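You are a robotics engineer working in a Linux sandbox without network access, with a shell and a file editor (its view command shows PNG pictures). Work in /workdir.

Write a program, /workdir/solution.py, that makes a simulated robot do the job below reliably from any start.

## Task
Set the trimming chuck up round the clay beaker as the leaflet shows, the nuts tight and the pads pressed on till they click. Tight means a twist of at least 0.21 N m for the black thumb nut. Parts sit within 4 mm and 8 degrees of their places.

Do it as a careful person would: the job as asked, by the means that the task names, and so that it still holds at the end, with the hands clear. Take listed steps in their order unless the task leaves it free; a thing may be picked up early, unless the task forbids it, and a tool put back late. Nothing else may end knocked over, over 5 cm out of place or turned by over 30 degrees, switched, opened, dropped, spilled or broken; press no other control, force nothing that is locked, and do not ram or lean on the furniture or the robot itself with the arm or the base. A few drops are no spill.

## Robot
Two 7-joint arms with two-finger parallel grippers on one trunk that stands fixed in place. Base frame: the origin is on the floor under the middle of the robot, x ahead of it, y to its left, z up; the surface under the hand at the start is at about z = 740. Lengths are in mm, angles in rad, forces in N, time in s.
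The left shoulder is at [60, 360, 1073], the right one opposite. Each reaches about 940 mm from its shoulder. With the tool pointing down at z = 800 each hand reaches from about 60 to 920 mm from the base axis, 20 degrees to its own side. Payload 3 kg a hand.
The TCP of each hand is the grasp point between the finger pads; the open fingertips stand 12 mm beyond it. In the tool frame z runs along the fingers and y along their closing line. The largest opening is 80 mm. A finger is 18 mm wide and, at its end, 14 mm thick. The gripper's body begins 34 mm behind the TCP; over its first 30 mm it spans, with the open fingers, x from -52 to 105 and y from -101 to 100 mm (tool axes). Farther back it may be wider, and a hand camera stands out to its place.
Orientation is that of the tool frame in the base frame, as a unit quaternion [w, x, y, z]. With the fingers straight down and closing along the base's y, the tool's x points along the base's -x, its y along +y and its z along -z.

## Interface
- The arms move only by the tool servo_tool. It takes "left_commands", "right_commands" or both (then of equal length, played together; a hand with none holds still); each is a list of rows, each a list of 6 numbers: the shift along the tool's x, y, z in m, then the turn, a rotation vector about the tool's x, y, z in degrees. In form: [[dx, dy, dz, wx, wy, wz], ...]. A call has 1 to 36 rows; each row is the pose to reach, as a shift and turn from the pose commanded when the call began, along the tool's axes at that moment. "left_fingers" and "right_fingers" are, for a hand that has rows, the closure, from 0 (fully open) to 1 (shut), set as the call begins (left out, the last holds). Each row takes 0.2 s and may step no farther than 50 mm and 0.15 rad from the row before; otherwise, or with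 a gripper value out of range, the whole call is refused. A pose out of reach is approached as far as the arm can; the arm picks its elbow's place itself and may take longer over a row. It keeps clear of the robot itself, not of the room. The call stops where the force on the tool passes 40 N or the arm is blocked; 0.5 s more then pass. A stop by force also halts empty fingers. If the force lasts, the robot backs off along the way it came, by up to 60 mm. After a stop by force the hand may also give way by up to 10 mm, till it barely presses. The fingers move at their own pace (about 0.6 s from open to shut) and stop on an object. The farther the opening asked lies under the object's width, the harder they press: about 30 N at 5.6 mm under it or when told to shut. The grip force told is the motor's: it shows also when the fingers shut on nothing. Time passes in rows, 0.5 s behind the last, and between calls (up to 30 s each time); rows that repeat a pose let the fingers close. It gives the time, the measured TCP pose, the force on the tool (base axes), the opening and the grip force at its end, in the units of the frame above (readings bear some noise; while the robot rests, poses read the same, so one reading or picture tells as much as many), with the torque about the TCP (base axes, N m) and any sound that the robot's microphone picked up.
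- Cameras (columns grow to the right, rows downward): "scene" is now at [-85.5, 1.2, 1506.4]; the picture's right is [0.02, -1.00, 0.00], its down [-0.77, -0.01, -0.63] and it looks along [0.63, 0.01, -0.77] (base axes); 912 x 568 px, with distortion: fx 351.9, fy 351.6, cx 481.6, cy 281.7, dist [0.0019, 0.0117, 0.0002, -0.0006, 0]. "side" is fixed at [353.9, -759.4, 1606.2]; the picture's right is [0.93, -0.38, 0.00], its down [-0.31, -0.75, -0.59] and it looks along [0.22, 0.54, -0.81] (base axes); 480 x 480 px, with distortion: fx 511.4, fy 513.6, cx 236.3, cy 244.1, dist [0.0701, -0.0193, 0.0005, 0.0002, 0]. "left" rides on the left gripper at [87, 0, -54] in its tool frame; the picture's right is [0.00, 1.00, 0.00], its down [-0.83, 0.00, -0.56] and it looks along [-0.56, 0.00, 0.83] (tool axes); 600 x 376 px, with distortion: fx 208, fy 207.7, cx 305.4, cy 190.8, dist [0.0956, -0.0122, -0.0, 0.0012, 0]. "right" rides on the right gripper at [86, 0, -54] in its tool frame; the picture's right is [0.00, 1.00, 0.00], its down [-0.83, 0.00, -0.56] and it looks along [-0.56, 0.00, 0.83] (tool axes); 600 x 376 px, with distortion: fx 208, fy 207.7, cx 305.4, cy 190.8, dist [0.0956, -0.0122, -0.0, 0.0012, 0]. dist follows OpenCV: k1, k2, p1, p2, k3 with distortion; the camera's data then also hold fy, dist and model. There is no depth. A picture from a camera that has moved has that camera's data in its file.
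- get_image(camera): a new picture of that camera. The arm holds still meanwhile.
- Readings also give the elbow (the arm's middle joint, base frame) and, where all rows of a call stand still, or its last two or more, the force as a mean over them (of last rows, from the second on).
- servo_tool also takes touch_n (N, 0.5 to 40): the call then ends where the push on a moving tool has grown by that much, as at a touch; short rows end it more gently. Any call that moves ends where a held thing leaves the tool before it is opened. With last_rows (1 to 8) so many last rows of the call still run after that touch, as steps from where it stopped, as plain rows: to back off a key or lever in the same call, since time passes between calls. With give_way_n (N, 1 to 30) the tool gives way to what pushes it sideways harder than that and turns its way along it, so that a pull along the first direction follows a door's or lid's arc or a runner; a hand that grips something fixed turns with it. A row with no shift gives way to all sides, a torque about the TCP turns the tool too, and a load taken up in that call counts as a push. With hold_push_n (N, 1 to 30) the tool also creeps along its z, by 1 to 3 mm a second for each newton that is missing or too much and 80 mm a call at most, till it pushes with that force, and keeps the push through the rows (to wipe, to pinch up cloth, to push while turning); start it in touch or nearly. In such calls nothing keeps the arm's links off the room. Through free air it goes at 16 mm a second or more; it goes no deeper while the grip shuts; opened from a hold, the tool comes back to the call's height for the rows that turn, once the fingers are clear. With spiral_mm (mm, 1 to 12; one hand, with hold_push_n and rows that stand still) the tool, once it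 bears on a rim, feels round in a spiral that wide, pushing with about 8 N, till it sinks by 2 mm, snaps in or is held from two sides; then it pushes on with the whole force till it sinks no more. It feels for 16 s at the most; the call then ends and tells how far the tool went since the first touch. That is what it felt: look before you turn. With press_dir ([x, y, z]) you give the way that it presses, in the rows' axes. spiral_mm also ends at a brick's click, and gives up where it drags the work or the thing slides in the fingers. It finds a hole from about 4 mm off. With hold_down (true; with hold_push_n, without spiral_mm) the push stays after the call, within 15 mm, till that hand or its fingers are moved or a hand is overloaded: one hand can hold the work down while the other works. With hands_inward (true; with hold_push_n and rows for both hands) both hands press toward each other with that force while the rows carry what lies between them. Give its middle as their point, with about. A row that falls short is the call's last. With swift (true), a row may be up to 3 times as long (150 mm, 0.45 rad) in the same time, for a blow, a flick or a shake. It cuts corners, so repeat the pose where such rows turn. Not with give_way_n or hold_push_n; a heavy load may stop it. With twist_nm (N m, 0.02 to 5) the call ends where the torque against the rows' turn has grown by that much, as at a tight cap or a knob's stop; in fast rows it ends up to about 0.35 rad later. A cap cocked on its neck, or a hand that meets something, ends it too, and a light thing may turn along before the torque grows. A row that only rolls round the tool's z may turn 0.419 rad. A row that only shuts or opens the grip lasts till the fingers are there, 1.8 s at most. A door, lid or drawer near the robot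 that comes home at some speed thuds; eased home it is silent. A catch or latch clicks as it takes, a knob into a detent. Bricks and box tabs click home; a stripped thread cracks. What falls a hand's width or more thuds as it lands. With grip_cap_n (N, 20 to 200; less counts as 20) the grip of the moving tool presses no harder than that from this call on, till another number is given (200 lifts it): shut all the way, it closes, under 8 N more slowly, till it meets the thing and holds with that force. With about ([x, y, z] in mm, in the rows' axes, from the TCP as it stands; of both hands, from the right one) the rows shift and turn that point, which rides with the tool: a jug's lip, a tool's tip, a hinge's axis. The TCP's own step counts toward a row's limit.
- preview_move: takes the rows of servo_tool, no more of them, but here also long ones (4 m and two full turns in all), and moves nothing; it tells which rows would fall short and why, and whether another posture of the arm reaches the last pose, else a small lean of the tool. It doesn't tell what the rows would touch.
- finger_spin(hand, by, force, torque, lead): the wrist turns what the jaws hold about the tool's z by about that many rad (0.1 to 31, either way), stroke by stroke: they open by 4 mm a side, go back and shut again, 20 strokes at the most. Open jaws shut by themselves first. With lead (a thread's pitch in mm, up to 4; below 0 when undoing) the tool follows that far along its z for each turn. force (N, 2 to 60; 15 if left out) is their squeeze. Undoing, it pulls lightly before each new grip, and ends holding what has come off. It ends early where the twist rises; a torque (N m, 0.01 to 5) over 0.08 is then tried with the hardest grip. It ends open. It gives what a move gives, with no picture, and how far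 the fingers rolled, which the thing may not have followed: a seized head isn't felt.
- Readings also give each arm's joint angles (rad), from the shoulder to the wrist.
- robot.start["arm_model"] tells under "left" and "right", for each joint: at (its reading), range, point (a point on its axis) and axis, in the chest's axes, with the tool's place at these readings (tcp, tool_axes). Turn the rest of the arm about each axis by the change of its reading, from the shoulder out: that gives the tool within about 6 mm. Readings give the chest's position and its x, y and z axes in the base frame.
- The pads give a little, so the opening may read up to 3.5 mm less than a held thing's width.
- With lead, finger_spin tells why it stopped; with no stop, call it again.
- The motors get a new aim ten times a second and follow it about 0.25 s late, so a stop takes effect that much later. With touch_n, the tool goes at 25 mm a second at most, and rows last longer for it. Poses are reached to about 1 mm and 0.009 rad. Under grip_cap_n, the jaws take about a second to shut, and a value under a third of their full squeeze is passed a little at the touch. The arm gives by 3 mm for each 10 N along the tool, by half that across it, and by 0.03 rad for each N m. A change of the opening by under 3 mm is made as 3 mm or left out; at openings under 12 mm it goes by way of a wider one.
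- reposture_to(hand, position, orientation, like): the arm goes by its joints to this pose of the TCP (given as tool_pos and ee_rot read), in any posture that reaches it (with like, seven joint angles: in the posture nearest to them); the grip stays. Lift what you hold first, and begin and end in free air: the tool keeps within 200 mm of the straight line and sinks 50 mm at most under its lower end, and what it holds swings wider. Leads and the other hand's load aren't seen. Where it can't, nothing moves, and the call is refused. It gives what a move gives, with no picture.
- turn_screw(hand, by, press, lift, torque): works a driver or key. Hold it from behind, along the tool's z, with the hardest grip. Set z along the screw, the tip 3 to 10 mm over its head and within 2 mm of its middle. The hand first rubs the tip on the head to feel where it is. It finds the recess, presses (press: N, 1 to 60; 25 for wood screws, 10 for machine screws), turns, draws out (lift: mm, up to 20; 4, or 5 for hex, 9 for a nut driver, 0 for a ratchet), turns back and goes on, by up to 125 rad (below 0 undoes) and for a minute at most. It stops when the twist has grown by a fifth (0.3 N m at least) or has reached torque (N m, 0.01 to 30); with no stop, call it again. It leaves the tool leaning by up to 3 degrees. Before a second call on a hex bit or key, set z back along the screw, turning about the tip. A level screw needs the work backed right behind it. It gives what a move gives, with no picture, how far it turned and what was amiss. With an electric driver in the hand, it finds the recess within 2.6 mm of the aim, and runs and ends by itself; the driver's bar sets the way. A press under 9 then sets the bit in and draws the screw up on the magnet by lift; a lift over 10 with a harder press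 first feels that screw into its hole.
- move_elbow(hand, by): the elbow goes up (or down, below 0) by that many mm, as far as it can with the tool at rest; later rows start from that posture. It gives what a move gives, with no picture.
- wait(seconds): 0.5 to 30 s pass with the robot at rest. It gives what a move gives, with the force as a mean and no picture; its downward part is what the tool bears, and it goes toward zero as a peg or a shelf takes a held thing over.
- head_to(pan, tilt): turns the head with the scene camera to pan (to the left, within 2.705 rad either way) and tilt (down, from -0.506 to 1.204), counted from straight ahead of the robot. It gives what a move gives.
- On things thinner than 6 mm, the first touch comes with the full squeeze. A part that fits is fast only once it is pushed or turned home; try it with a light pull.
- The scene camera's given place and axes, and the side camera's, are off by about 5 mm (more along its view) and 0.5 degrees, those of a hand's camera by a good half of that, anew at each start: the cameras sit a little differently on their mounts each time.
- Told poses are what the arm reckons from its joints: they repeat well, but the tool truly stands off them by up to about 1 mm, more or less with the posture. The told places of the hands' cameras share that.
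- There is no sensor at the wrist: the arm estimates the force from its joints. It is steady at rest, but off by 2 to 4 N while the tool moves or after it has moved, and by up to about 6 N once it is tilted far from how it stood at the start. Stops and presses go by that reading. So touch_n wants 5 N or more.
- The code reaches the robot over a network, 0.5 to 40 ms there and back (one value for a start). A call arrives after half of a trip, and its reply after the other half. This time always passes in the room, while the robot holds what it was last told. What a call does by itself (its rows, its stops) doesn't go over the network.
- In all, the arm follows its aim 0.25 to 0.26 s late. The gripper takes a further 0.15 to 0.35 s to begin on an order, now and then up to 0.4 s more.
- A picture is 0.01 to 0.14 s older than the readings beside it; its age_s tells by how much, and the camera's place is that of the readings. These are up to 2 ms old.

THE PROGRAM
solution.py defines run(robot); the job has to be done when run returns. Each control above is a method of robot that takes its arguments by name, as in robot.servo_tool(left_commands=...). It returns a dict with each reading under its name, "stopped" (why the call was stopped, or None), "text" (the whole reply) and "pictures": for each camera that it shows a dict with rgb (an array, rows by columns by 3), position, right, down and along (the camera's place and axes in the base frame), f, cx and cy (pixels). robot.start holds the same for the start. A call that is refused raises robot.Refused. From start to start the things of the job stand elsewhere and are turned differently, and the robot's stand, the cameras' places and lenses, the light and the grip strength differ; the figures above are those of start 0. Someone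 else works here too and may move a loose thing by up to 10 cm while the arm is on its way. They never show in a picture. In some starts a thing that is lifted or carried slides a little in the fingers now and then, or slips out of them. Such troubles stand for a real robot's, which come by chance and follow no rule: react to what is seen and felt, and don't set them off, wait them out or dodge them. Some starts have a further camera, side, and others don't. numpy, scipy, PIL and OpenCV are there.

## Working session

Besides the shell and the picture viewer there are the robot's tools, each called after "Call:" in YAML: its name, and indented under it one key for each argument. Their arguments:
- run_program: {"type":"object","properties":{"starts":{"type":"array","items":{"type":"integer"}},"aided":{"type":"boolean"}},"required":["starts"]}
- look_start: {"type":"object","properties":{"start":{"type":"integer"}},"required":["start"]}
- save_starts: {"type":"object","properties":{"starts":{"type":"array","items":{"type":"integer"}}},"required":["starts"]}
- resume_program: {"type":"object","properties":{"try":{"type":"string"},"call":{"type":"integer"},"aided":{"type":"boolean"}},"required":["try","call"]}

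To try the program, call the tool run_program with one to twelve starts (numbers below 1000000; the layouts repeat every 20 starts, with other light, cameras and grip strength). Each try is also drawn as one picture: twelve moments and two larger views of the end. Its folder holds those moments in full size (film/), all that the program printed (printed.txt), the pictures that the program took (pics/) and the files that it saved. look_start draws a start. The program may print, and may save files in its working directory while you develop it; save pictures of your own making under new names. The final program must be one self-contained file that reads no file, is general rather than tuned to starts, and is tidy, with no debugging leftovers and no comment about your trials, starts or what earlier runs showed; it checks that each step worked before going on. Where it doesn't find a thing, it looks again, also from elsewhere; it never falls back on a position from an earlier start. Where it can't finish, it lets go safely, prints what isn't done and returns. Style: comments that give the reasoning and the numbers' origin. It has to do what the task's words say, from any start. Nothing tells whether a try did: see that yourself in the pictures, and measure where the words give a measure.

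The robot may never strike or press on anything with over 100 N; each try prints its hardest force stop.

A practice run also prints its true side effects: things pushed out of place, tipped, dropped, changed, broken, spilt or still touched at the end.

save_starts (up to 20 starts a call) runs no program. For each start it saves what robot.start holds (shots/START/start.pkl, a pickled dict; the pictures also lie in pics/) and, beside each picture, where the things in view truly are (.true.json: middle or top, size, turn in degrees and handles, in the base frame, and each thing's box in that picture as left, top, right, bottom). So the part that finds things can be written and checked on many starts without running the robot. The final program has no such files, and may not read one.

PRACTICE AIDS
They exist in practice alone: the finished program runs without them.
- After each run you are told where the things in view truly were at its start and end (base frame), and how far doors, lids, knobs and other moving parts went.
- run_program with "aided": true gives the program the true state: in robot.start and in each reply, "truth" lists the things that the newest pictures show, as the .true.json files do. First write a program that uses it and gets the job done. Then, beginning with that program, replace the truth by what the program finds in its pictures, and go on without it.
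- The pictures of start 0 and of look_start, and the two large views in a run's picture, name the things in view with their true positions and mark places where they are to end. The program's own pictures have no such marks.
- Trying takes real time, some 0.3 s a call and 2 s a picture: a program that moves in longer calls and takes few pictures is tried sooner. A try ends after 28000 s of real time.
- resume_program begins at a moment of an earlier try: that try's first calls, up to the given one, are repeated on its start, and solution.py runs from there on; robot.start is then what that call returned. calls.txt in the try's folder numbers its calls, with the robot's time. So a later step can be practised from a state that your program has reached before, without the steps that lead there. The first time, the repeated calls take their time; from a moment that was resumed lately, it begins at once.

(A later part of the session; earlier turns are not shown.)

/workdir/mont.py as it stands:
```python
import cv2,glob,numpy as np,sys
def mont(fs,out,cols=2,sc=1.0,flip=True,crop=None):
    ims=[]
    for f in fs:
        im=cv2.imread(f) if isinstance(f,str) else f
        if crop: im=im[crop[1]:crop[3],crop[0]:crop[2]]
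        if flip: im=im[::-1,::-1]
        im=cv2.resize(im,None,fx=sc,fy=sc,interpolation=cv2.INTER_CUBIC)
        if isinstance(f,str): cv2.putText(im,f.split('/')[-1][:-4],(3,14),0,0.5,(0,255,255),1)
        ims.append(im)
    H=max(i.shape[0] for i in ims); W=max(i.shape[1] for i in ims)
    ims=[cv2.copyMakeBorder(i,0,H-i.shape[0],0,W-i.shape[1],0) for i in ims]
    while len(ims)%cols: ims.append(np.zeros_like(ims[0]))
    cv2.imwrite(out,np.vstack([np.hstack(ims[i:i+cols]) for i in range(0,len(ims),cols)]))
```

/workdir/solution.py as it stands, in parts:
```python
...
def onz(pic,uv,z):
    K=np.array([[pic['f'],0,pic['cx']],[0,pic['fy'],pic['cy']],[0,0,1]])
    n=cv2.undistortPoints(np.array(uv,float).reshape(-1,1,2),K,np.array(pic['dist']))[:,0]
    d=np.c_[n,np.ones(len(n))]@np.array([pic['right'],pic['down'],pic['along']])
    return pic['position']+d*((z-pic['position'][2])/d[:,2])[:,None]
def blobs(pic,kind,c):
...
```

View /workdir/tmp/a.png

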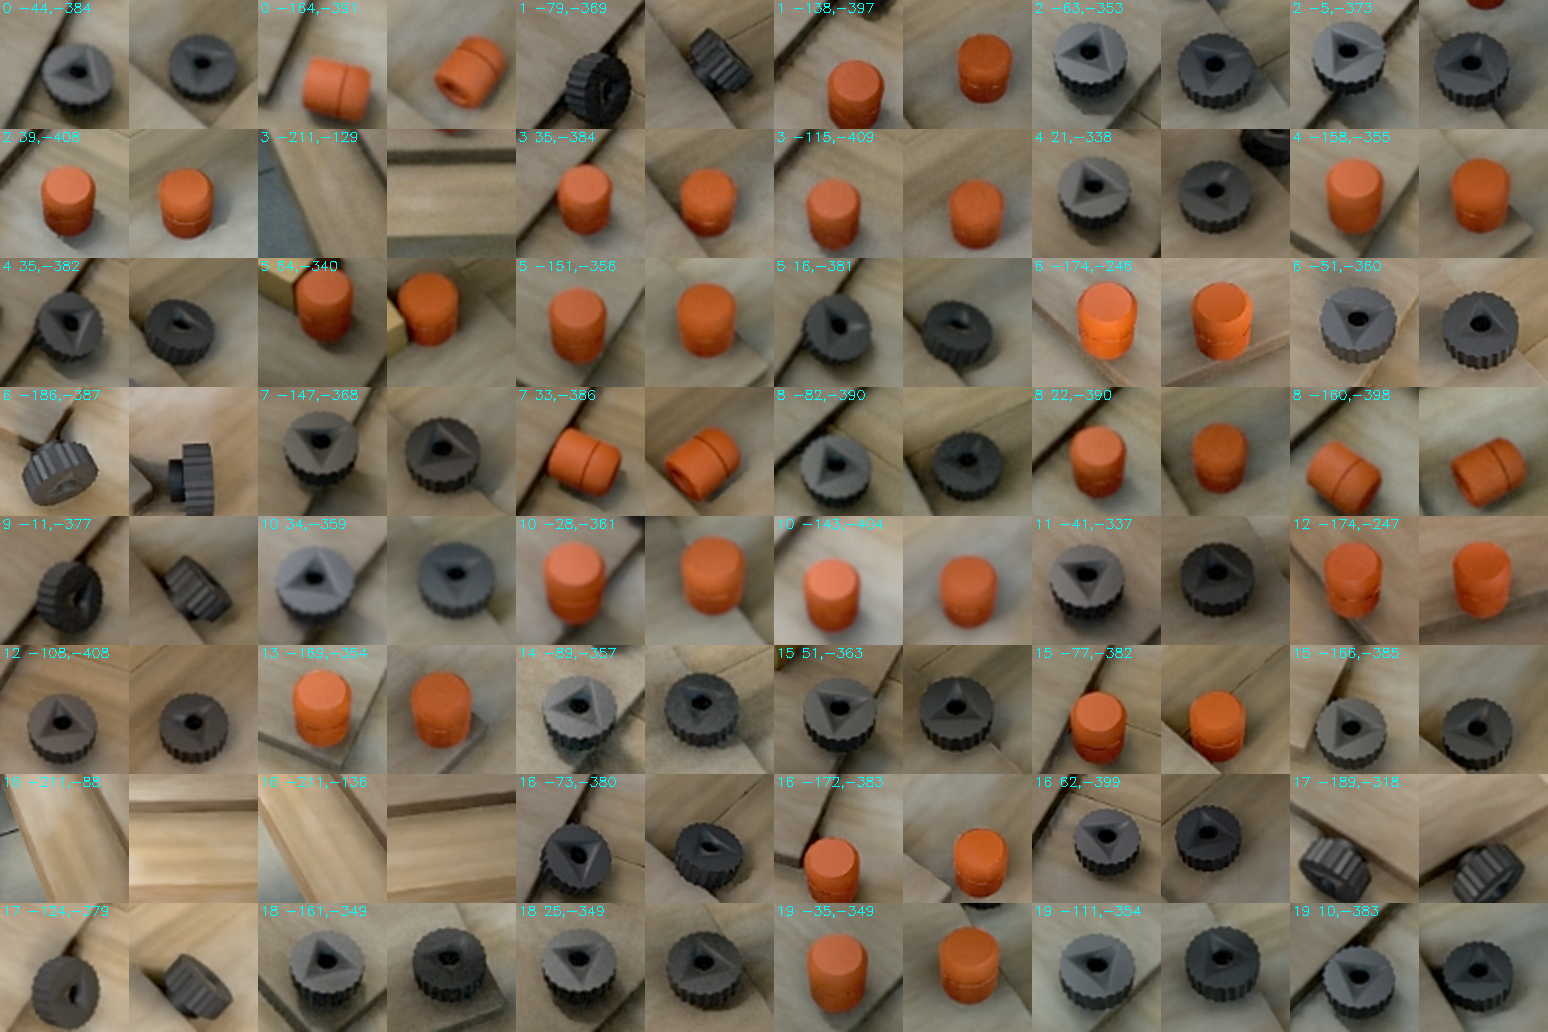

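```bash
mkdir -p /workdir/src; cd /workdir
cat > src/10_geometry.py <<'EOF'
import itertools

import cv2
import numpy as np
from scipy import ndimage
from scipy.spatial.transform import Rotation

# ----------------------------------------------------------------------------
# Geometry. Lengths are in mm, angles in degrees; a pose is a 4 x 4 matrix.
# ----------------------------------------------------------------------------

X, Y, Z = np.eye(3)


def unit(v):
    return v / np.maximum(np.linalg.norm(v, axis=-1, keepdims=True), 1e-9)


def turn(axis, degrees=1.0):
    """Rotation matrix about the axis by its length times the angle."""
    return Rotation.from_rotvec(np.radians(degrees) * np.asarray(axis, float)).as_matrix()


def turn_vector(matrix):
    return np.degrees(Rotation.from_matrix(matrix).as_rotvec())


def angle(a, b):
    return np.degrees(np.arccos(np.clip(np.sum(unit(a) * unit(b), -1), -1, 1)))


def heading(v):
    return np.degrees(np.arctan2(v[..., 1], v[..., 0]))


def swing(a, b):
    """The shortest rotation that takes direction a to direction b."""
    axis = np.cross(a, b)
    if np.linalg.norm(axis) < 1e-6:
        axis = np.cross(a, X if abs(a[0]) < 0.9 else Y)
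    return turn(unit(axis), angle(a, b))


def pose(position=(0, 0, 0), rotation=np.eye(3)):
    result = np.eye(4)
    result[:3, :3], result[:3, 3] = rotation, position
    return result


def shifted(frame, by):
    return pose(frame[:3, 3] + by, frame[:3, :3])


def inverse(frame):
    return pose(-frame[:3, 3] @ frame[:3, :3], frame[:3, :3].T)


def to_world(frame, points):
    return np.asarray(points) @ frame[:3, :3].T + frame[:3, 3]


def to_local(frame, points):
    return (np.asarray(points) - frame[:3, 3]) @ frame[:3, :3]


def steps(start, end, spacing):
    """Points in the middles of equal pieces of a line."""
    start, end = np.asarray(start, float), np.asarray(end, float)
    count = max(1, int(round(np.linalg.norm(end - start) / spacing + 0.03)))
    return start + (np.arange(count)[:, None] + 0.5) / count * (end - start)


# An edge is kept as samples: point, tangent, the normals of its two faces, and its kind.
# A smooth edge shows only where it is the outline, a crease also where both faces are seen.
SMOOTH, CREASE = 0, 1


def edge_samples(points, tangent, first, second, kind):
    columns = [np.broadcast_to(c, points.shape) for c in (points, tangent, first, second)]
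    return np.column_stack(columns + [np.full(len(points), kind)])


class Lathe:
    """A solid of revolution; its outline is a list of (radius, height), counter-clockwise."""

    GRID, MARGIN = 0.25, 12.0

    def __init__(self, outline, at=(0, 0, 0)):
        self.outline, self.at = np.array(outline, float), np.array(at, float)
        radius, heights = self.outline[:, 0].max(), self.outline[:, 1]
        self.low = self.at + (-radius, -radius, heights.min())
        self.high = self.at + (radius, radius, heights.max())
        self.table = None

    def edges(self, spacing, facets):
        start, end = self.outline, np.roll(self.outline, -1, 0)
        normals = unit((end - start)[:, ::-1] * (1, -1))

        def ring(rz, phi):
            return np.stack([rz[0] * np.cos(phi), rz[0] * np.sin(phi), rz[1] + 0 * phi], -1)

        found = []
        for i, corner in enumerate(start):
            if corner[0] > 0:
                count = max(12, int(round(2 * np.pi * corner[0] / spacing)))
                phi = np.arange(count) * 2 * np.pi / count
                kind = CREASE if angle(normals[i - 1], normals[i]) > 25 else SMOOTH
                found.append(edge_samples(self.at + ring(corner, phi), ring((1, 0), phi + np.pi / 2),
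                                          ring(normals[i - 1], phi), ring(normals[i], phi), kind))
            if normals[i, 0] > 0.3:
                half = np.pi / facets
                phi = np.arange(facets) * 2 * half
                for rz in steps(corner, end[i], spacing):
                    found.append(edge_samples(self.at + ring(rz, phi), ring(unit(end[i] - corner), phi),
                                              ring(normals[i], phi - half), ring(normals[i], phi + half), SMOOTH))
        return np.vstack(found)

    def distance(self, points):
        """Signed distance, looked up in a table over radius and height."""
        origin = np.array([0, self.outline[:, 1].min() - self.MARGIN])
        if self.table is None:
            corners = (self.outline - origin) / self.GRID
            inside = np.zeros((corners.max(0) + self.MARGIN / self.GRID).astype(int)[::-1], np.uint8)
            cv2.fillPoly(inside, [np.round(corners).astype(np.int32)], 1)
            self.table = self.GRID * (ndimage.distance_transform_edt(1 - inside)
                                      - np.maximum(ndimage.distance_transform_edt(inside) - 1, 0))
        p = points - self.at
        cell = np.stack([p[..., 2] - origin[1], np.hypot(p[..., 0], p[..., 1])], -1) / self.GRID
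        held = np.clip(np.round(cell), 0, np.array(self.table.shape) - 1)
        index = held.astype(int)
        return np.where(np.abs(cell - held).max(-1) > 1,
                        self.MARGIN + self.GRID * np.linalg.norm(cell - held, axis=-1),
                        self.table[index[..., 0], index[..., 1]])


class Block:
    """A box between two corners, in a frame of its own. Bores (x, radius) run along its z."""

    def __init__(self, low, high, frame=np.eye(4), bores=()):
        low, high = np.minimum(low, high), np.maximum(low, high)
        self.half, self.frame, self.bores = (high - low) / 2, frame @ pose((low + high) / 2), bores
        self.bore_origin = -(low + high) / 2 * X
        corners = to_world(self.frame, self.half * list(itertools.product((-1, 1), repeat=3)))
        self.low, self.high = corners.min(0), corners.max(0)

    def edges(self, spacing, facets):
        found = []
        for along, a, b in ((X, Y, Z), (Y, Z, X), (Z, X, Y)):
            for first, second in itertools.product((a, -a), (b, -b)):
                middle, reach = (first + second) * self.half, along * self.half
                found.append(edge_samples(steps(middle - reach, middle + reach, spacing), along, first, second, CREASE))
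        for (x, radius), face in itertools.product(self.bores, (Z, -Z)):
            phi = np.arange(facets // 2) * 4 * np.pi / facets
            out = np.column_stack([np.cos(phi), np.sin(phi), 0 * phi])
            rim = self.bore_origin + x * X + radius * out + face * self.half
            found.append(edge_samples(rim, np.cross(Z, out), face, face, CREASE))
        found = np.vstack(found)
        found[:, :12] = (found[:, :12].reshape(-1, 3) @ self.frame[:3, :3].T).reshape(-1, 12)
        found[:, :3] += self.frame[:3, 3]
        return found

    def distance(self, points):
        p = to_local(self.frame, points)
        over = np.abs(p) - self.half
        result = np.linalg.norm(np.maximum(over, 0), axis=-1) + np.minimum(over.max(-1), 0)
        for x, radius in self.bores:
            result = np.maximum(result, radius - np.hypot(p[..., 0] - self.bore_origin[0] - x, p[..., 1]))
        return result

    def skin(self, spacing):
        """Points all over the surface."""
        axes = [np.linspace(-h, h, int(np.ceil(2 * h / spacing)) + 1) for h in self.half]
        points = np.stack(np.meshgrid(*axes), -1).reshape(-1, 3)
        return to_world(self.frame, points[(np.abs(points) > self.half - 1e-6).any(1)])


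class Shape:
    """A union of solids, with samples of its edges for fitting it to pictures."""

    def __init__(self, *solids, spacing=1.5):
        self.solids, self.spacing = solids, spacing
        self.low, self.high = np.min([s.low for s in solids], 0), np.max([s.high for s in solids], 0)
        self.middle, self.radius = (self.low + self.high) / 2, np.linalg.norm(self.high - self.low) / 2
        self.sampled = {}

    def edges(self, coarse=False):
        if coarse not in self.sampled:
            spacing, facets = (2 * self.spacing, 24) if coarse else (self.spacing, 60)
            self.sampled[coarse] = np.vstack([s.edges(spacing, facets) for s in self.solids])
        return self.sampled[coarse]

    def distance(self, points):
        return np.min([s.distance(points) for s in self.solids], 0)


class Body:
    """A shape somewhere in the room."""

    def __init__(self, shape, frame, kind=None):
        self.shape, self.frame, self.kind = shape, frame, kind

    @property
    def middle(self):
        return to_world(self.frame, self.shape.middle)

    @property
    def axis(self):
        return self.frame[:3, 2]

    def distance(self, points, within=np.inf):
        """Signed distance of the points; those clearly farther off than `within` get that value."""
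        local = to_local(self.frame, points)
        near = ((local > self.shape.low - within) & (local < self.shape.high + within)).all(-1)
        result = np.full(local.shape[:-1], float(within))
        if near.any():
            result[near] = np.minimum(self.shape.distance(local[near]), within)
        return result
EOF
cat > src/30_vision.py <<'EOF'


# ----------------------------------------------------------------------------
# Fitting shapes to pictures
# ----------------------------------------------------------------------------

# Edges are sought in brightness and two colour differences. The latter count more,
# because shadows and wood grain hardly show in them.
EDGE_CHANNELS = np.array([[0.3, 0.5, 0.2], [0.9, -0.9, 0.0], [-0.4, -0.4, 0.8]], np.float32)


def told_camera(picture):
    axes = np.column_stack([picture['right'], picture['down'], picture['along']])
    return pose(picture['position'], Rotation.from_matrix(axes).as_matrix())


def sample(image, uv):
    """The image at sub-pixel places, for any array of places."""
    flat = uv.reshape(-1, 2).astype(np.float32)
    padded = np.resize(flat, (-(-len(flat) // 1024), 1024, 2))
    values = cv2.remap(image, padded, None, cv2.INTER_LINEAR, borderMode=cv2.BORDER_REPLICATE)
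    return values.reshape((-1,) + image.shape[2:])[:len(flat)].reshape(uv.shape[:-1] + image.shape[2:])


class View:
    """A picture with its camera. `screens` are bodies that rode with the camera and hide things."""

    def __init__(self, picture, frame=None, screens=()):
        self.frame = told_camera(picture) if frame is None else frame
        self.screens = list(screens)
        self.focal = np.array([picture['f'], picture.get('fy', picture['f'])])
        self.centre = np.array([picture['cx'], picture['cy']])
        self.lens = np.array(picture.get('dist', np.zeros(5)), float)
        self.rgb = np.asarray(picture['rgb'])
        self.size = np.array(self.rgb.shape[1::-1])
        self.channels = cv2.GaussianBlur(self.rgb.astype(np.float32) @ EDGE_CHANNELS.T, (0, 0), 0.6)

    @property
    def eye(self):
        return self.frame[:3, 3]

    def project(self, points):
        p = to_local(self.frame, points)
        x, y = (p[..., i] / np.maximum(p[..., 2], 1e-3) for i in (0, 1))
        k1, k2, p1, p2, k3 = self.lens
        r2 = np.minimum(x * x + y * y, 4.0)  # the lens's polynomial folds back far outside the picture
        gain = 1 + r2 * (k1 + r2 * (k2 + r2 * k3))
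        x, y = np.clip(x, -4, 4), np.clip(y, -4, 4)
        bent = [x * gain + 2 * p1 * x * y + p2 * (r2 + 2 * x * x), y * gain + 2 * p2 * x * y + p1 * (r2 + 2 * y * y)]
        return np.stack(bent, -1) * self.focal + self.centre

    def on_level(self, uv, height):
        """Where the rays through these pixels meet a level plane."""
        uv = np.asarray(uv, float)
        flat = cv2.undistortPoints(((uv - self.centre) / self.focal).reshape(-1, 1, 2), np.eye(3), self.lens)[:, 0]
        rays = np.column_stack([flat, np.ones(len(flat))]) @ self.frame[:3, :3].T
        points = self.eye + rays * ((height - self.eye[2]) / np.minimum(rays[:, 2:], -1e-3))
        return points.reshape(uv.shape[:-1] + (3,))

    def contains(self, uv, margin=3):
        return ((uv > margin) & (uv < self.size - 1 - margin)).all(-1)

    def hidden(self, points, bodies, margin=-0.3):
        """Which points lie behind one of the bodies, or come within the margin of doing so."""
        result = np.zeros(len(points), bool)
        length = np.linalg.norm(self.eye - points, axis=1)
        way = (self.eye - points) / length[:, None]
        for body in bodies:
            along = np.sum((body.middle - points) * way, 1)
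            miss = np.linalg.norm(points + along[:, None] * way - body.middle, axis=1)
            reach = body.shape.radius + max(margin, 0)
            ask = np.flatnonzero((miss < reach) & (along > -reach) & ~result)
            if len(ask):
                first = np.maximum(along[ask] - reach, 1.0 + 2 * max(margin, 0))
                last = np.maximum(np.minimum(along[ask] + reach, length[ask]), first)
                t = np.linspace(first, last, min(int(reach) + 8, 90), axis=1)
                path = points[ask, None] + t[..., None] * way[ask, None]
                result[ask] = body.distance(path, within=max(margin, 0) + 0.1).min(1) < margin
        return result

    def visible_edges(self, body, others=(), coarse=False):
        """Indices of the body's edge samples that this view shows."""
        edges = body.shape.edges(coarse)
        toward = to_local(body.frame, self.eye) - edges[:, :3]
        first, second = (np.sum(toward * edges[:, i:i + 3], 1) > 0 for i in (6, 9))
        index = np.flatnonzero(np.where(edges[:, 12] == CREASE, first | second, first ^ second))
        points = to_world(body.frame, edges[index, :3])
        keep = self.contains(self.project(points))
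        keep[keep] = ~self.hidden(points[keep], [body])
        keep[keep] = ~self.hidden(points[keep], [b for b in [*others, *self.screens] if b.shape is not body.shape
                                                 or not np.allclose(b.frame, body.frame)], margin=0.7)
        return index[keep]

    def edge_marks(self, frame, edges, reach):
        """Looks across each edge sample for the picture's edge, about `reach` pixels either way.

        Gives the sample's place, the pixels that it crosses per mm of motion (a vector),
        the pixels to go, and how clear that edge is, from 0 to 1.
        """
        points = to_world(frame, edges[:, :3])
        uv = self.project(points)
        slopes = np.stack([self.project(points + 0.1 * axis) - uv for axis in (X, Y, Z)], -1) / 0.1
        tangent = unit(np.einsum('nij,nj->ni', slopes, edges[:, 3:6] @ frame[:3, :3].T))
        normal = tangent[:, ::-1] * (1, -1)
        count = int(np.ceil(4 * reach)) + 3
        offsets = np.arange(-count, count + 1) * 0.5
        line = uv[:, None] + offsets[:, None] * normal[:, None]
        profile = sum(sample(self.channels, line + side * tangent[:, None]) for side in (-1, 0, 1)) / 3
        # A step counts relative to the brightness round it, so shaded edges weigh as lit ones do.
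        step = np.linalg.norm(profile[:, 2:] - profile[:, :-2], axis=2) / (profile[..., 0].mean(1)[:, None] + 25)
        peak = (step[:, 1:-1] >= step[:, 2:]) & (step[:, 1:-1] > step[:, :-2])
        merit = peak * np.sqrt(step[:, 1:-1]) * np.exp(-0.5 * (offsets[2:-2] / reach) ** 2)
        best, rows = merit.argmax(1), np.arange(len(points))
        before, top, after = (step[rows, best + i] for i in range(3))
        offset = offsets[best + 2] + 0.25 * np.clip((after - before) / np.maximum(2 * top - before - after, 1e-6), -1, 1)
        clarity = peak[rows, best] * top ** 2 / (top ** 2 + 0.05 ** 2)
        return points, np.einsum('ni,nij->nj', normal, slopes), offset, clarity


def motion_rows(points, gain, origin):
    """Pixels crossed per mm of shift along, and per degree of turn about, the base axes at the origin."""
    return np.column_stack([gain, np.radians(np.cross(points - origin, gain))])


def moved(frame, motion, origin):
    rotation = turn(motion[3:])
    return pose(origin + motion[:3] + rotation @ (frame[:3, 3] - origin), rotation @ frame[:3, :3])


def robust_solve(rows, offsets, clarity, reach, stiffness, strain):
    """Least squares in which stray edges fade out and springs hold the motion near -strain."""
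    motion = np.zeros(rows.shape[1])
    for scale in (1.0, 0.7, 0.5, 0.4):
        # Neighbouring samples err together, so each counts as a measure of only 1.2 pixels' worth.
        weights = clarity / (1 + ((offsets - rows @ motion) / (scale * reach)) ** 2) ** 2 / 1.2 ** 2
        weighted = rows.T * weights
        motion = np.linalg.solve(weighted @ rows + stiffness, weighted @ offsets - stiffness @ strain)
    return motion, weighted @ rows + stiffness
EOF
cat > dev.py <<'EOF'
import glob,pickle,sys,time
import numpy as np
np.set_printoptions(precision=2,suppress=True,linewidth=160)
import os
_here=os.path.dirname(os.path.abspath(__file__))
for _f in sorted(glob.glob(_here+'/src/*.py')): exec(compile(open(_f).read(),_f,'exec'))
from mont import mont
def load(s): return pickle.load(open(f'{_here}/data/{s}.pkl','rb'))
def qpose(p,q): return pose(p,Rotation.from_quat([q[1],q[2],q[3],q[0]]).as_matrix())
def draw(view,bodies,others=(),sc=4,pad=12,gamma=0.8,box=None):
    uvs=[view.project(to_world(b.frame,b.shape.edges()[view.visible_edges(b,others),:3])) for b in bodies]
    a=np.vstack(uvs)
    if len(a)==0: a=view.centre[None]
    lo=np.maximum(a.min(0)-pad,0).astype(int); hi=np.minimum(a.max(0)+pad,view.size).astype(int)
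    if box is not None: lo,hi=np.array(box[:2]),np.array(box[2:])
    im=(255*(view.rgb[lo[1]:hi[1],lo[0]:hi[0],::-1]/255)**gamma).astype(np.uint8)
    if sc<0: sc=-sc/max(hi-lo)
    im=cv2.resize(im,None,fx=sc,fy=sc,interpolation=cv2.INTER_CUBIC)
    for uv in uvs:
        for p in (uv-lo+0.5)*sc-0.5: cv2.circle(im,tuple(np.round(p*8).astype(int)),5,(0,255,0),-1,cv2.LINE_AA,3)
    return im[::-1,::-1].copy()
EOF
cat > ba.py <<'EOF'
# bundle adjustment of plate + fingers over all starts, with shape parameters
from dev import *
def plate_shape(p):
    s=[Lathe([(0,-p['th']),(p['R'],-p['th']),(p['R'],0),(0,0)]),Lathe([(0,0),(4,0),(4,p['pin']-1),(3,p['pin']),(0,p['pin'])])]
    for a in (0,120,240):
        F=pose(rotation=turn(Z,a))
        s.append(Lathe([(0,0),(p['sr'],0),(p['sr'],p['stud']-1),(p['sr']-1,p['stud']),(0,p['stud'])],at=to_world(F,(p['rs'],0,0))))
        for g in (1,-1): s.append(Block((p['r0'],g*p['y0'],0),(p['r1'],g*p['y1'],p['rh']),F))
    return Shape(*s,spacing=3)
PP=dict(th=12,R=120,pin=30,sr=4,stud=45,rs=97,r0=47,r1=113,y0=15.5,y1=18.5,rh=3)
class Lines:
    def __init__(s,ls):
        s.ls=ls; s.low=np.zeros(3); s.high=np.ones(3)
    def edges(s,sp,f): return np.vstack([edge_samples(np.linspace(a,b,10),unit(np.array(b,float)-a),X,X,CREASE) for a,b in s.ls])
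def finger_lines(p,w):
    ls=[]
    for g in (1,-1):
        y=lambda t:g*(w/2+t)
        ls+=[((p['x'],y(1.5),p['tip']),(p['x'],y(12),p['tip'])),((-p['x'],y(3),p['back']),(-p['x'],y(8),p['back'])),
             ((p['x'],y(p['t']),-5),(p['x'],y(p['t']),10.5)),((-7,y(p['t2']),p['back']),(7,y(p['t2']),p['back'])),
             ((p['x'],y(p['o']),-4),(p['x'],y(p['o2']),10.5))]
    return Lines(ls).edges(0,0)
FP=dict(x=8.8,tip=12,back=-7,t=9.5,t2=8.5,o=14,o2=14)
NOM=pose((86.3,0,-53.7),np.array([[0,-0.827,-0.562],[1,0,0],[0,-0.562,0.827]])); NOM[:3,:3]=Rotation.from_matrix(NOM[:3,:3]).as_matrix()
def fingers(w):
    s=[]
    for g in (1,-1):
        s+=[Block((-9,g*w/2,-7),(9,g*(w/2+14),12)),Block((-10,g*(w/2+8),-20),(10,g*(w/2+22),-7)),Block((-11,g*(w/2+12),-36),(11,g*(w/2+27),-20))]
    return Shape(*s)
def setup(s,h):
    d=load(s); L=[e for e in d['log'] if e['cam']==h]
    ms=[inverse(qpose(e['pos'],e['rot']))@told_camera(e['pic']) for e in L]
    M=pose(np.mean([m[:3,3] for m in ms],0),Rotation.from_matrix([m[:3,:3] for m in ms]).mean().as_matrix())
    V=[]
    for e in L:
        v=View(e['pic']); v.tool=v.frame@inverse(M); v.w=e['opening']; v.tag=e['tag']; v.extra=e['extra']; v.screens=[Body(fingers(v.w),v.tool)]; V.append(v)
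    return d,V,M
if __name__=='__main__':
    S=[]
    for s in range(20):
        for h in ('left','right'):
            d,V,M=setup(s,h); c=d['truth'][0]['centre']
            S.append(dict(s=s,h=h,V=[v for v in V if v.tag in('plate','survey')],M=M.copy(),M0=M,P=pose((c[0],c[1],780)),P0=pose((c[0],c[1],780))))
    pk=[k for k in PP if k!='R']; fk=[k for k in FP if k not in()]
    for it,reach in enumerate((9,7,5,4,3,2,1.5,1.2,1,1,1)):
        sh=plate_shape(PP); E=sh.edges(); dE=[(plate_shape({**PP,k:PP[k]+0.002}).edges()[:,:3]-E[:,:3])/0.002 for k in pk]
        n=len(pk)+len(fk); H=np.eye(n)/3**2; g=np.zeros(n); res=[];resf=[]
        for q in S:
            rows=[];off=[];cl=[]
            for v in q['V']:
                v.frame=v.tool@q['M']; Rt=v.tool[:3,:3]
                i=v.visible_edges(Body(sh,q['P'])); P,G,o,c=v.edge_marks(q['P'],E[i],reach)
                m=-motion_rows(P,G,v.eye); m=np.c_[m[:,:3]@Rt,m[:,3:]@Rt]
                rows.append(np.c_[m,motion_rows(P,G,q['P'][:3,3]),np.array([np.sum(G*(e[i]@q['P'][:3,:3].T),1) for e in dE]).T,np.zeros((len(P),len(fk)))]); off.append(o);cl.append(c); res.append(o)
                if it>=4:
                    F=finger_lines(FP,v.w); dF=[(finger_lines({**FP,k:FP[k]+0.01},v.w)[:,:3]-F[:,:3])/0.01 for k in fk]
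                    P,G,o,c=v.edge_marks(v.tool,F,reach*(1.3 if it<8 else 1))
                    m=-motion_rows(P,G,v.eye); m=np.c_[m[:,:3]@Rt,m[:,3:]@Rt]
                    rows.append(np.c_[m,np.zeros((len(P),6+len(pk))),np.array([np.sum(G*(e@Rt.T),1) for e in dF]).T]); off.append(o);cl.append(c*(0.1 if it<7 else 1)); resf.append(o)
            A=np.vstack(rows);o=np.concatenate(off);c=np.concatenate(cl)
            K=np.diag(1/np.array([3,3,3,.4,.4,.4,5,5,5,.1,.1,1])**2)
            st=np.r_[q['M'][:3,3]-q['M0'][:3,3],turn_vector(q['M'][:3,:3]@q['M0'][:3,:3].T),q['P'][:3,3]-q['P0'][:3,3],turn_vector(q['P'][:3,:3])]
            m,_=robust_solve(A[:,:12],o,c,reach,K,st); r=o-A[:,:12]@m
            w=c/(1+(r/(0.6*reach))**2)**2/1.44; B=A[:,12:]; AA=A[:,:12]
            Hi=np.linalg.inv((AA.T*w)@AA+K); C=(AA.T*w)@B
            H+=(B.T*w)@B-C.T@Hi@C; g+=(B.T*w)@r-C.T@Hi@((AA.T*w)@r-K@(st+m))
            q['m']=m; q['J']=Hi@C; q['st']=st
        dp=np.linalg.solve(H,g) if it>=2 else np.zeros(n)
        for q in S:
            m=q['m']-q['J']@dp; q['M']=moved(q['M'],m[:6],q['M'][:3,3]); q['P']=moved(q['P'],m[6:],q['P'][:3,3])
        for k,x in zip(pk+fk,dp): (PP if k in pk else FP)[k]+=x
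        print(it,np.median(abs(np.concatenate(res))).round(2),np.median(abs(np.concatenate(resf))).round(2) if resf else '',flush=True)
    print({k:round(float(v),2) for k,v in {**PP,**FP}.items()})
    st=np.array([q['st'] for q in S]); print('mean L',st[::2].mean(0),'\nmean R',st[1::2].mean(0),'\nstd',st.std(0),'\nmax',abs(st).max(0))
    print('resf',np.median(np.array(resf).reshape(-1,10,10),axis=(0,2)),np.median(abs(np.array(resf)).reshape(-1,10,10),axis=(0,2)))
    pickle.dump({(q['s'],q['h']):(q['M'],q['P']) for q in S},open('data/mounts.pkl','wb'))
    q=S[5]; v=q['V'][2]; a=draw(v,[Body(sh,q['P'])],sc=2.3)
    v=q['V'][3]; im=cv2.resize(v.rgb[230:330,200:410,::-1],None,fx=4,fy=4,interpolation=cv2.INTER_CUBIC)
    for p in (v.project(to_world(v.tool,finger_lines(FP,v.w)[:,:3]))-(200,230)+.5)*4: cv2.circle(im,tuple(p.astype(int)),1,(0,255,0),-1)
    mont([a,im[::-1,::-1].copy()],'tmp/a.png',2,1,False)
EOF
time python3 ba.py
```

```text
0 2.15 
1 0.86 
2 0.68 
3 0.55 
4 0.5 1.72
5 0.45 0.81
6 0.4 0.63
7 0.36 0.58
8 0.33 0.43
9 0.31 0.39
10 0.31 0.37
{'th': 11.39, 'R': 120.0, 'pin': 30.22, 'sr': 3.89, 'stud': 44.29, 'rs': 94.45, 'r0': 45.97, 'r1': 110.5, 'y0': 15.5, 'y1': 18.03, 'rh': 4.88, 'x': 9.09, 'tip': 10.08, 'back': -8.05, 't': 9.36, 't2': 7.9, 'o': 14.38, 'o2': 14.17}
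mean L [-0.05  0.47 -0.45 -0.06 -0.08 -0.1   0.27  0.35  1.16  0.04  0.01  0.06] 
mean R [ 0.98 -0.13 -0.89  0.02 -0.07  0.12  0.21  0.39 -0.19 -0.06  0.02 -0.15] 
std [2.73 1.59 2.84 0.19 0.18 0.19 0.3  0.49 1.34 0.08 0.05 0.14] 
max [7.   3.9  8.41 0.48 0.46 0.53 0.87 1.46 3.75 0.17 0.14 0.39]
resf [-0.03 -0.07 -0.03  0.   -0.01 -0.03 -0.08 -0.06 -0.15 -0.06] [0.23 0.93 0.21 0.79 0.21 0.27 0.88 0.23 0.86 0.24]
real	0m51.793s
user	1m29.740s
sys	0m0.884s
```

View /workdir/tmp/a.png

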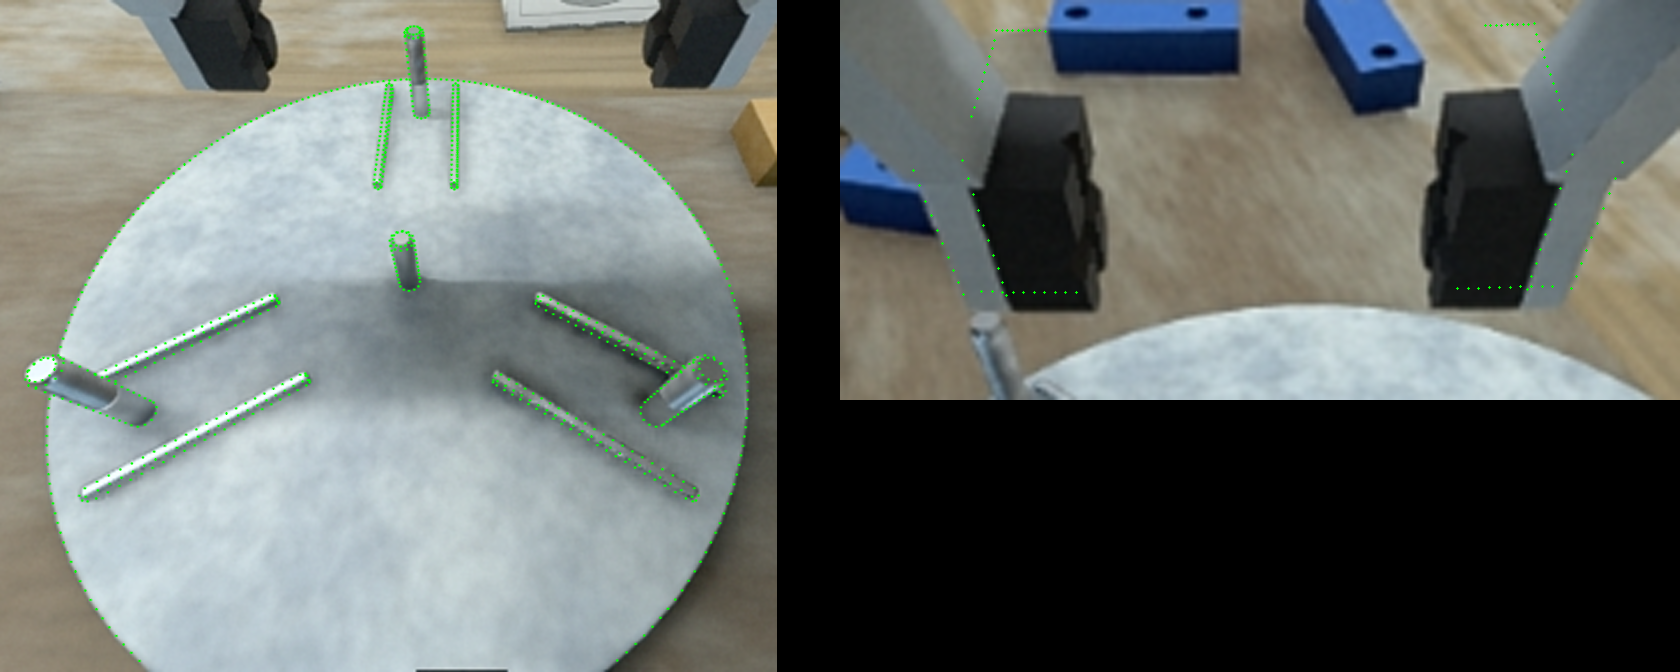

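```bash
cd /workdir; python3 - <<'EOF'
s=open('ba.py').read()
s=s.replace("PP=dict(th=12,R=120,pin=30,sr=4,stud=45,rs=97,r0=47,r1=113,y0=15.5,y1=18.5,rh=3)","PP=dict(th=11.5,R=120,pin=30.2,sr=4,stud=44.5,rs=94.5,r0=46,r1=110.5,y0=15.4,y1=18.2,rh=4.5)")
s=s.replace("FP=dict(x=8.8,tip=12,back=-7,t=9.5,t2=8.5,o=14,o2=14)","FP=dict(x=9,tip=12,back=-4.5,t=9.4,t2=8,o=14.3,o2=14.2)")
s=s.replace("y(p['t']),-5)","y(p['t']),-2.5)").replace("y(p['o']),-4)","y(p['o']),-2.5)").replace("y(8),p['back']","y(7),p['back']")
s=s.replace("[3,3,3,.4,.4,.4,5,5,5,.1,.1,1]","[3,3,3,.25,.25,.25,5,5,.03 if it<9 else 3,.1,.1,1]")
s=s.replace("if it>=4:","if it>=5:").replace("(9,7,5,4,3,2,1.5,1.2,1,1,1)","(9,7,5,4,3,3,2,1.5,1.2,1,1,1)")
s=s.replace("    q=S[5]","    print('finger worst',np.sort(np.median(abs(np.array(resf)).reshape(40,-1),axis=1)).round(2))\n    q=S[5]")
open('ba.py','w').write(s)
EOF
export OMP_NUM_THREADS=1 OPENBLAS_NUM_THREADS=1; time python3 ba.py | tail -9
```

```text
11 0.3 0.19
{'th': 11.38, 'R': 120.0, 'pin': 30.24, 'sr': 3.9, 'stud': 44.46, 'rs': 94.27, 'r0': 45.88, 'r1': 109.55, 'y0': 15.44, 'y1': 18.04, 'rh': 5.3, 'x': 8.54, 'tip': 9.72, 'back': -5.56, 't': 9.46, 't2': 8.2, 'o': 14.5, 'o2': 14.29}
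mean L [-0.49  0.44 -0.08 -0.05  0.02 -0.12  0.26  0.32  0.61  0.04  0.02  0.11] 
mean R [ 0.55 -0.29 -1.78  0.02  0.03  0.06  0.22  0.33  0.51 -0.06  0.03 -0.08] 
std [2.76 1.6  3.08 0.18 0.17 0.19 0.3  0.48 0.29 0.08 0.05 0.11] 
max [6.71 3.95 8.79 0.43 0.36 0.47 0.85 1.57 1.11 0.17 0.15 0.22]
resf [-0.01 -0.01  0.03 -0.05  0.02 -0.   -0.09 -0.03 -0.06 -0.04] [0.2  0.14 0.2  0.23 0.2  0.2  0.15 0.2  0.19 0.22]
finger worst [0.12 0.13 0.13 0.15 0.15 0.15 0.15 0.15 0.16 0.16 0.16 0.17 0.17 0.17 0.17 0.17 0.18 0.18 0.19 0.19 0.19 0.2  0.2  0.21 0.21 0.21 0.21 0.22 0.22 0.23 0.23
 0.23 0.25 0.25 0.25 0.25 0.26 0.27 0.31 0.31]
real	0m43.205s
user	0m42.838s
sys	0m0.352s
```

```bash
cd /workdir
cat > shp.py <<'EOF'
from ba import *
MO=pickle.load(open('data/mounts.pkl','rb'))
def views(s,h):
    d,V,M=setup(s,h)
    for v in V: v.frame=v.tool@MO[s,h][0]
    return d,V
L=lambda *o:Shape(Lathe(o))
DEF={
'mat':(dict(R=29,h=12,r=5.5),lambda p:L((p['r'],0),(p['R'],0),(p['R'],p['h']),(p['r'],p['h']))),
'cone':(dict(R0=21.5,R=22.5,k=9,t=14.5,h=38,r=5),lambda p:L((p['r'],0),(p['R0'],0),(p['R'],p['k']),(p['t'],p['h']),(p['r'],p['h']))),
'beaker':(dict(R0=28,R=28,k=77,t=21,h=88,r=16,i=24.5),lambda p:L((p['i'],0),(p['R0'],0),(p['R'],p['k']),(p['t'],p['h']),(p['r'],p['h']),(p['r'],p['h']-4),(0,p['h']-4),(0,76),(p['i']-4,76))),
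'spinner':(dict(R=14.5,k=18,t=12.5,h=20,r=8),lambda p:L((0,0),(p['R'],0),(p['R'],p['k']),(p['t'],p['h']),(p['r'],p['h']),(p['r']-1.5,p['h']-2),(0,p['h']-2))),
'nut':(dict(H=8.5,k=6,R=14.7,h=17,r=4,f=14),lambda p:L((p['r'],0),(p['H'],0),(p['H'],p['k']),(p['R'],p['k']),(p['R'],p['h']),(p['r']+3,p['h']),(p['r'],p['f']))),
'pad':(dict(b=10,kb=2,R=11.5,k=23,t=9,h=26,r=5.5),lambda p:L((p['r'],0),(p['b'],0),(p['R'],p['kb']),(p['R'],p['k']),(p['t'],p['h']),(0,p['h']),(0,16),(p['r'],16))),
'washer':(dict(R=12,h=4,r=5),lambda p:L((p['r'],0),(p['R'],0),(p['R'],p['h']),(p['r'],p['h']))),
'post':(dict(R=5,h=70,t=4),lambda p:L((0,24),(p['R'],24),(p['R'],p['h']-1.2),(p['t'],p['h']),(0,p['h']))),
'jaw':(dict(l=40.5,w=14,h=18,a=-26,ra=5.7,b=22,rb=4.8),lambda p:Shape(Block((-p['l'],-p['w'],0),(p['l'],p['w'],p['h']),bores=((p['a'],p['ra']),(p['b'],p['rb']))))),
}
def collect(kind):
    S=[]
    for s in range(20):
        h='right' if kind in('nut','pad','washer','post') else 'left'
        d,V=views(s,h)
        for t in d['truth']:
            if t['name'].endswith(kind) and t['tilt']==0:
                vs=[v for v in V if v.extra is not None and np.hypot(*(v.extra-t['centre'])[:2])<15]
                if vs: S.append(dict(s=s,V=vs,T0=pose((*t['centre'][:2],t['foot_top_z'][0]),turn(Z,t['yaw'] if kind=='jaw' else 0))))
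    for q in S: q['T']=q['T0'].copy()
    return S
def fitshape(kind,S,P,f,sig=(3,3,.3,.1,.1,2)):
    ks=list(P)
    for it,reach in enumerate((3,3,2.5,2,1.5,1.2,1,1)):
        sh=f(P); E=sh.edges(); dE=[(f({**P,k:P[k]+0.001}).edges()[:,:3]-E[:,:3])/0.001 for k in ks]
        H=np.eye(len(ks))/.5**2; g=np.zeros(len(ks)); res=[]
        for q in S:
            rows=[];off=[];cl=[]; c0=to_world(q['T'],sh.middle)
            for v in q['V']:
                i=v.visible_edges(Body(sh,q['T'])); Pt,G,o,c=v.edge_marks(q['T'],E[i],reach)
                rows.append(np.c_[motion_rows(Pt,G,c0),np.array([np.sum(G*(e[i]@q['T'][:3,:3].T),1) for e in dE]).T]); off.append(o);cl.append(c)
            A=np.vstack(rows);o=np.concatenate(off);c=np.concatenate(cl); res.append(o)
            K=np.diag(1/np.array(sig)**2); st=np.r_[q['T'][:3,3]-q['T0'][:3,3],turn_vector(q['T'][:3,:3]@q['T0'][:3,:3].T)]
            m,_=robust_solve(A[:,:6],o,c,reach,K,st); r=o-A[:,:6]@m
            w=c/(1+(r/(0.7*reach))**2)**2/1.44; B=A[:,6:]; AA=A[:,:6]
            Hi=np.linalg.inv((AA.T*w)@AA+K); C=(AA.T*w)@B
            H+=(B.T*w)@B-C.T@Hi@C; g+=(B.T*w)@r-C.T@Hi@((AA.T*w)@r-K@(st+m)); q['m']=m;q['J']=Hi@C;q['st']=st;q['c0']=c0
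        dp=np.linalg.solve(H,g)*(it>0)
        for q in S: q['T']=moved(q['T'],q['m']-q['J']@dp,q['c0'])
        for k,x in zip(ks,dp): P[k]+=x
    st=np.array([q['st'] for q in S])
    print(kind,len(S),{k:round(float(v),2) for k,v in P.items()},'res',np.median(abs(np.concatenate(res))).round(2),st.mean(0)[:3],st.std(0)[:3],flush=True)
    return f(P)
if __name__=='__main__':
    ims=[]
    for kind in sys.argv[1:] or DEF:
        S=collect(kind); sh=fitshape(kind,S,*DEF[kind])
        q=[q for q in S if q['s'] in(6,12,2,18)]
        for x in (q[0],q[-1]): ims.append(draw(x['V'][0],[Body(sh,x['T'])],sc=-260,pad=5))
    mont(ims,'tmp/a.png',6,1,False)
EOF
export OMP_NUM_THREADS=1 OPENBLAS_NUM_THREADS=1; time python3 shp.py
```

```text
Traceback (most recent call last):
  File "/workdir/shp.py", line 55, in <module>
    S=collect(kind); sh=fitshape(kind,S,*DEF[kind])
                        ~~~~~~~~^^^^^^^^^^^^^^^^^^^
  File "/workdir/shp.py", line 33, in fitshape
    sh=f(P); E=sh.edges(); dE=[(f({**P,k:P[k]+0.001}).edges()[:,:3]-E[:,:3])/0.001 for k in ks]
                                ~~~~~~~~~~~~~~~~~~~~~~~~~~~~~~~~~~~^~~~~~~~
ValueError: operands could not be broadcast together with shapes (700,3) (698,3) 

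real	0m1.472s
user	0m1.192s
sys	0m0.251s
```

View /workdir/tmp/a.png

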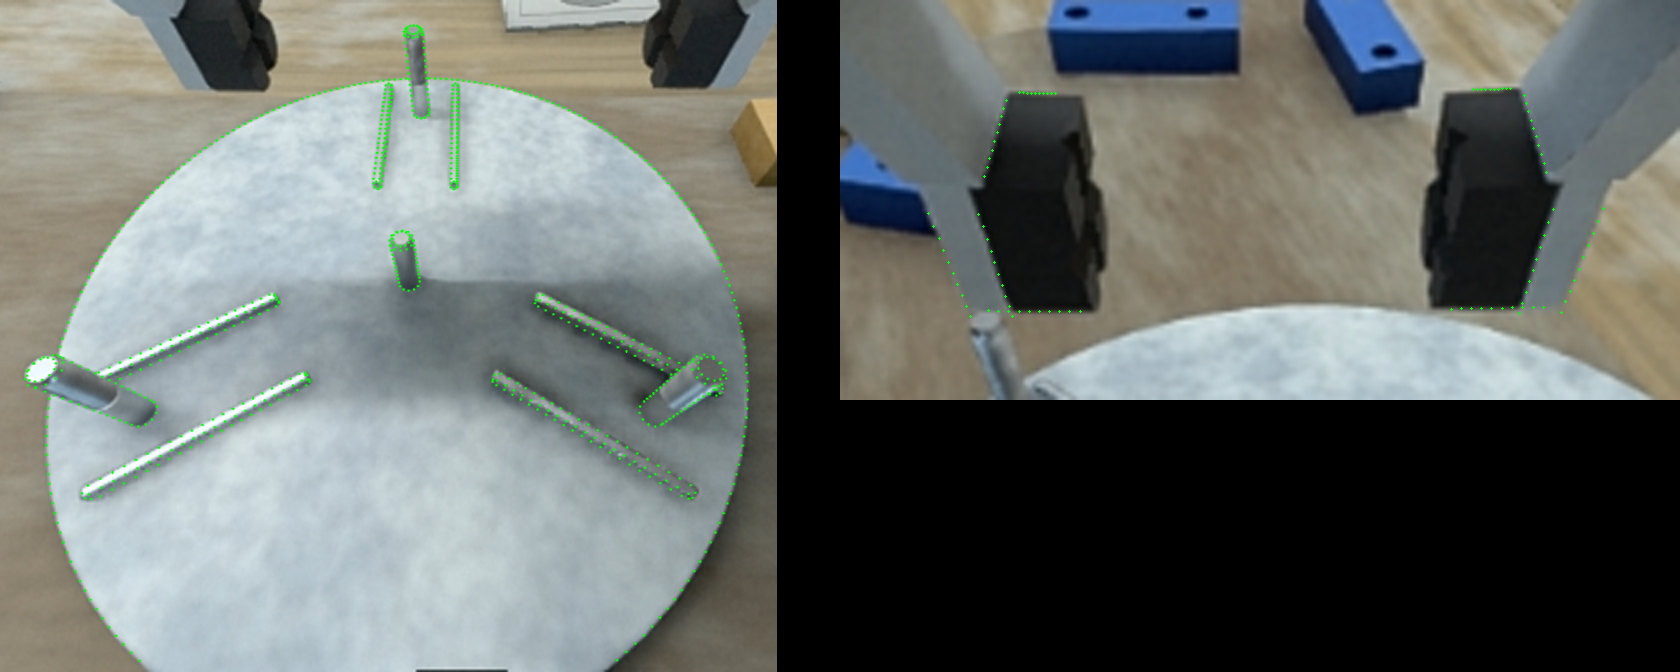

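```bash
cd /workdir; sed -i 's/+0.001}).edges()\[:,:3\]-E\[:,:3\])\/0.001/+1e-6}).edges()[:,:3]-E[:,:3])\/1e-6/' shp.py; export OMP_NUM_THREADS=1 OPENBLAS_NUM_THREADS=1; time python3 shp.py
```

```text
mat 14 {'R': 28.8, 'h': 10.41, 'r': 4.62} res 0.26 [0.04 0.13 0.08] [0.26 0.51 0.08]
cone 18 {'R0': 22.35, 'R': 22.54, 'k': 11.86, 't': 15.52, 'h': 36.51, 'r': 4.54} res 0.29 [0.02 0.19 0.02] [0.35 0.45 0.1 ]
beaker 15 {'R0': 28.73, 'R': 28.81, 'k': 76.09, 't': 22.03, 'h': 87.89, 'r': 16.3, 'i': 24.5} res 0.26 [-0.1   0.32  0.07] [0.26 0.35 0.2 ]
spinner 20 {'R': 14.06, 'k': 16.34, 't': 12.58, 'h': 19.42, 'r': 7.9} res 0.32 [0.26 0.08 0.07] [0.33 0.63 0.13]
nut 20 {'H': 8.5, 'k': 5.8, 'R': 14.69, 'h': 16.63, 'r': 3.86, 'f': 16.27} res 0.27 [ 0.16  0.24 -0.  ] [0.32 0.48 0.09]
pad 19 {'b': 10.0, 'kb': 0.77, 'R': 11.45, 'k': 21.93, 't': 9.26, 'h': 26.14, 'r': 5.5} res 0.26 [0.24 0.02 0.  ] [0.4  0.56 0.07]
washer 20 {'R': 11.95, 'h': 3.2, 'r': 5.12} res 0.37 [0.29 0.29 0.05] [0.33 0.49 0.08]
post 20 {'R': 4.85, 'h': 69.96, 't': 3.76} res 0.32 [0.19 0.28 0.02] [0.24 0.46 0.08]
jaw 52 {'l': 40.45, 'w': 13.95, 'h': 17.55, 'a': -29.06, 'ra': 5.28, 'b': 22.52, 'rb': 4.58} res 0.17 [0.21 0.04 0.01] [0.48 0.61 0.24]
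real	0m15.269s
user	0m14.550s
sys	0m0.711s
```

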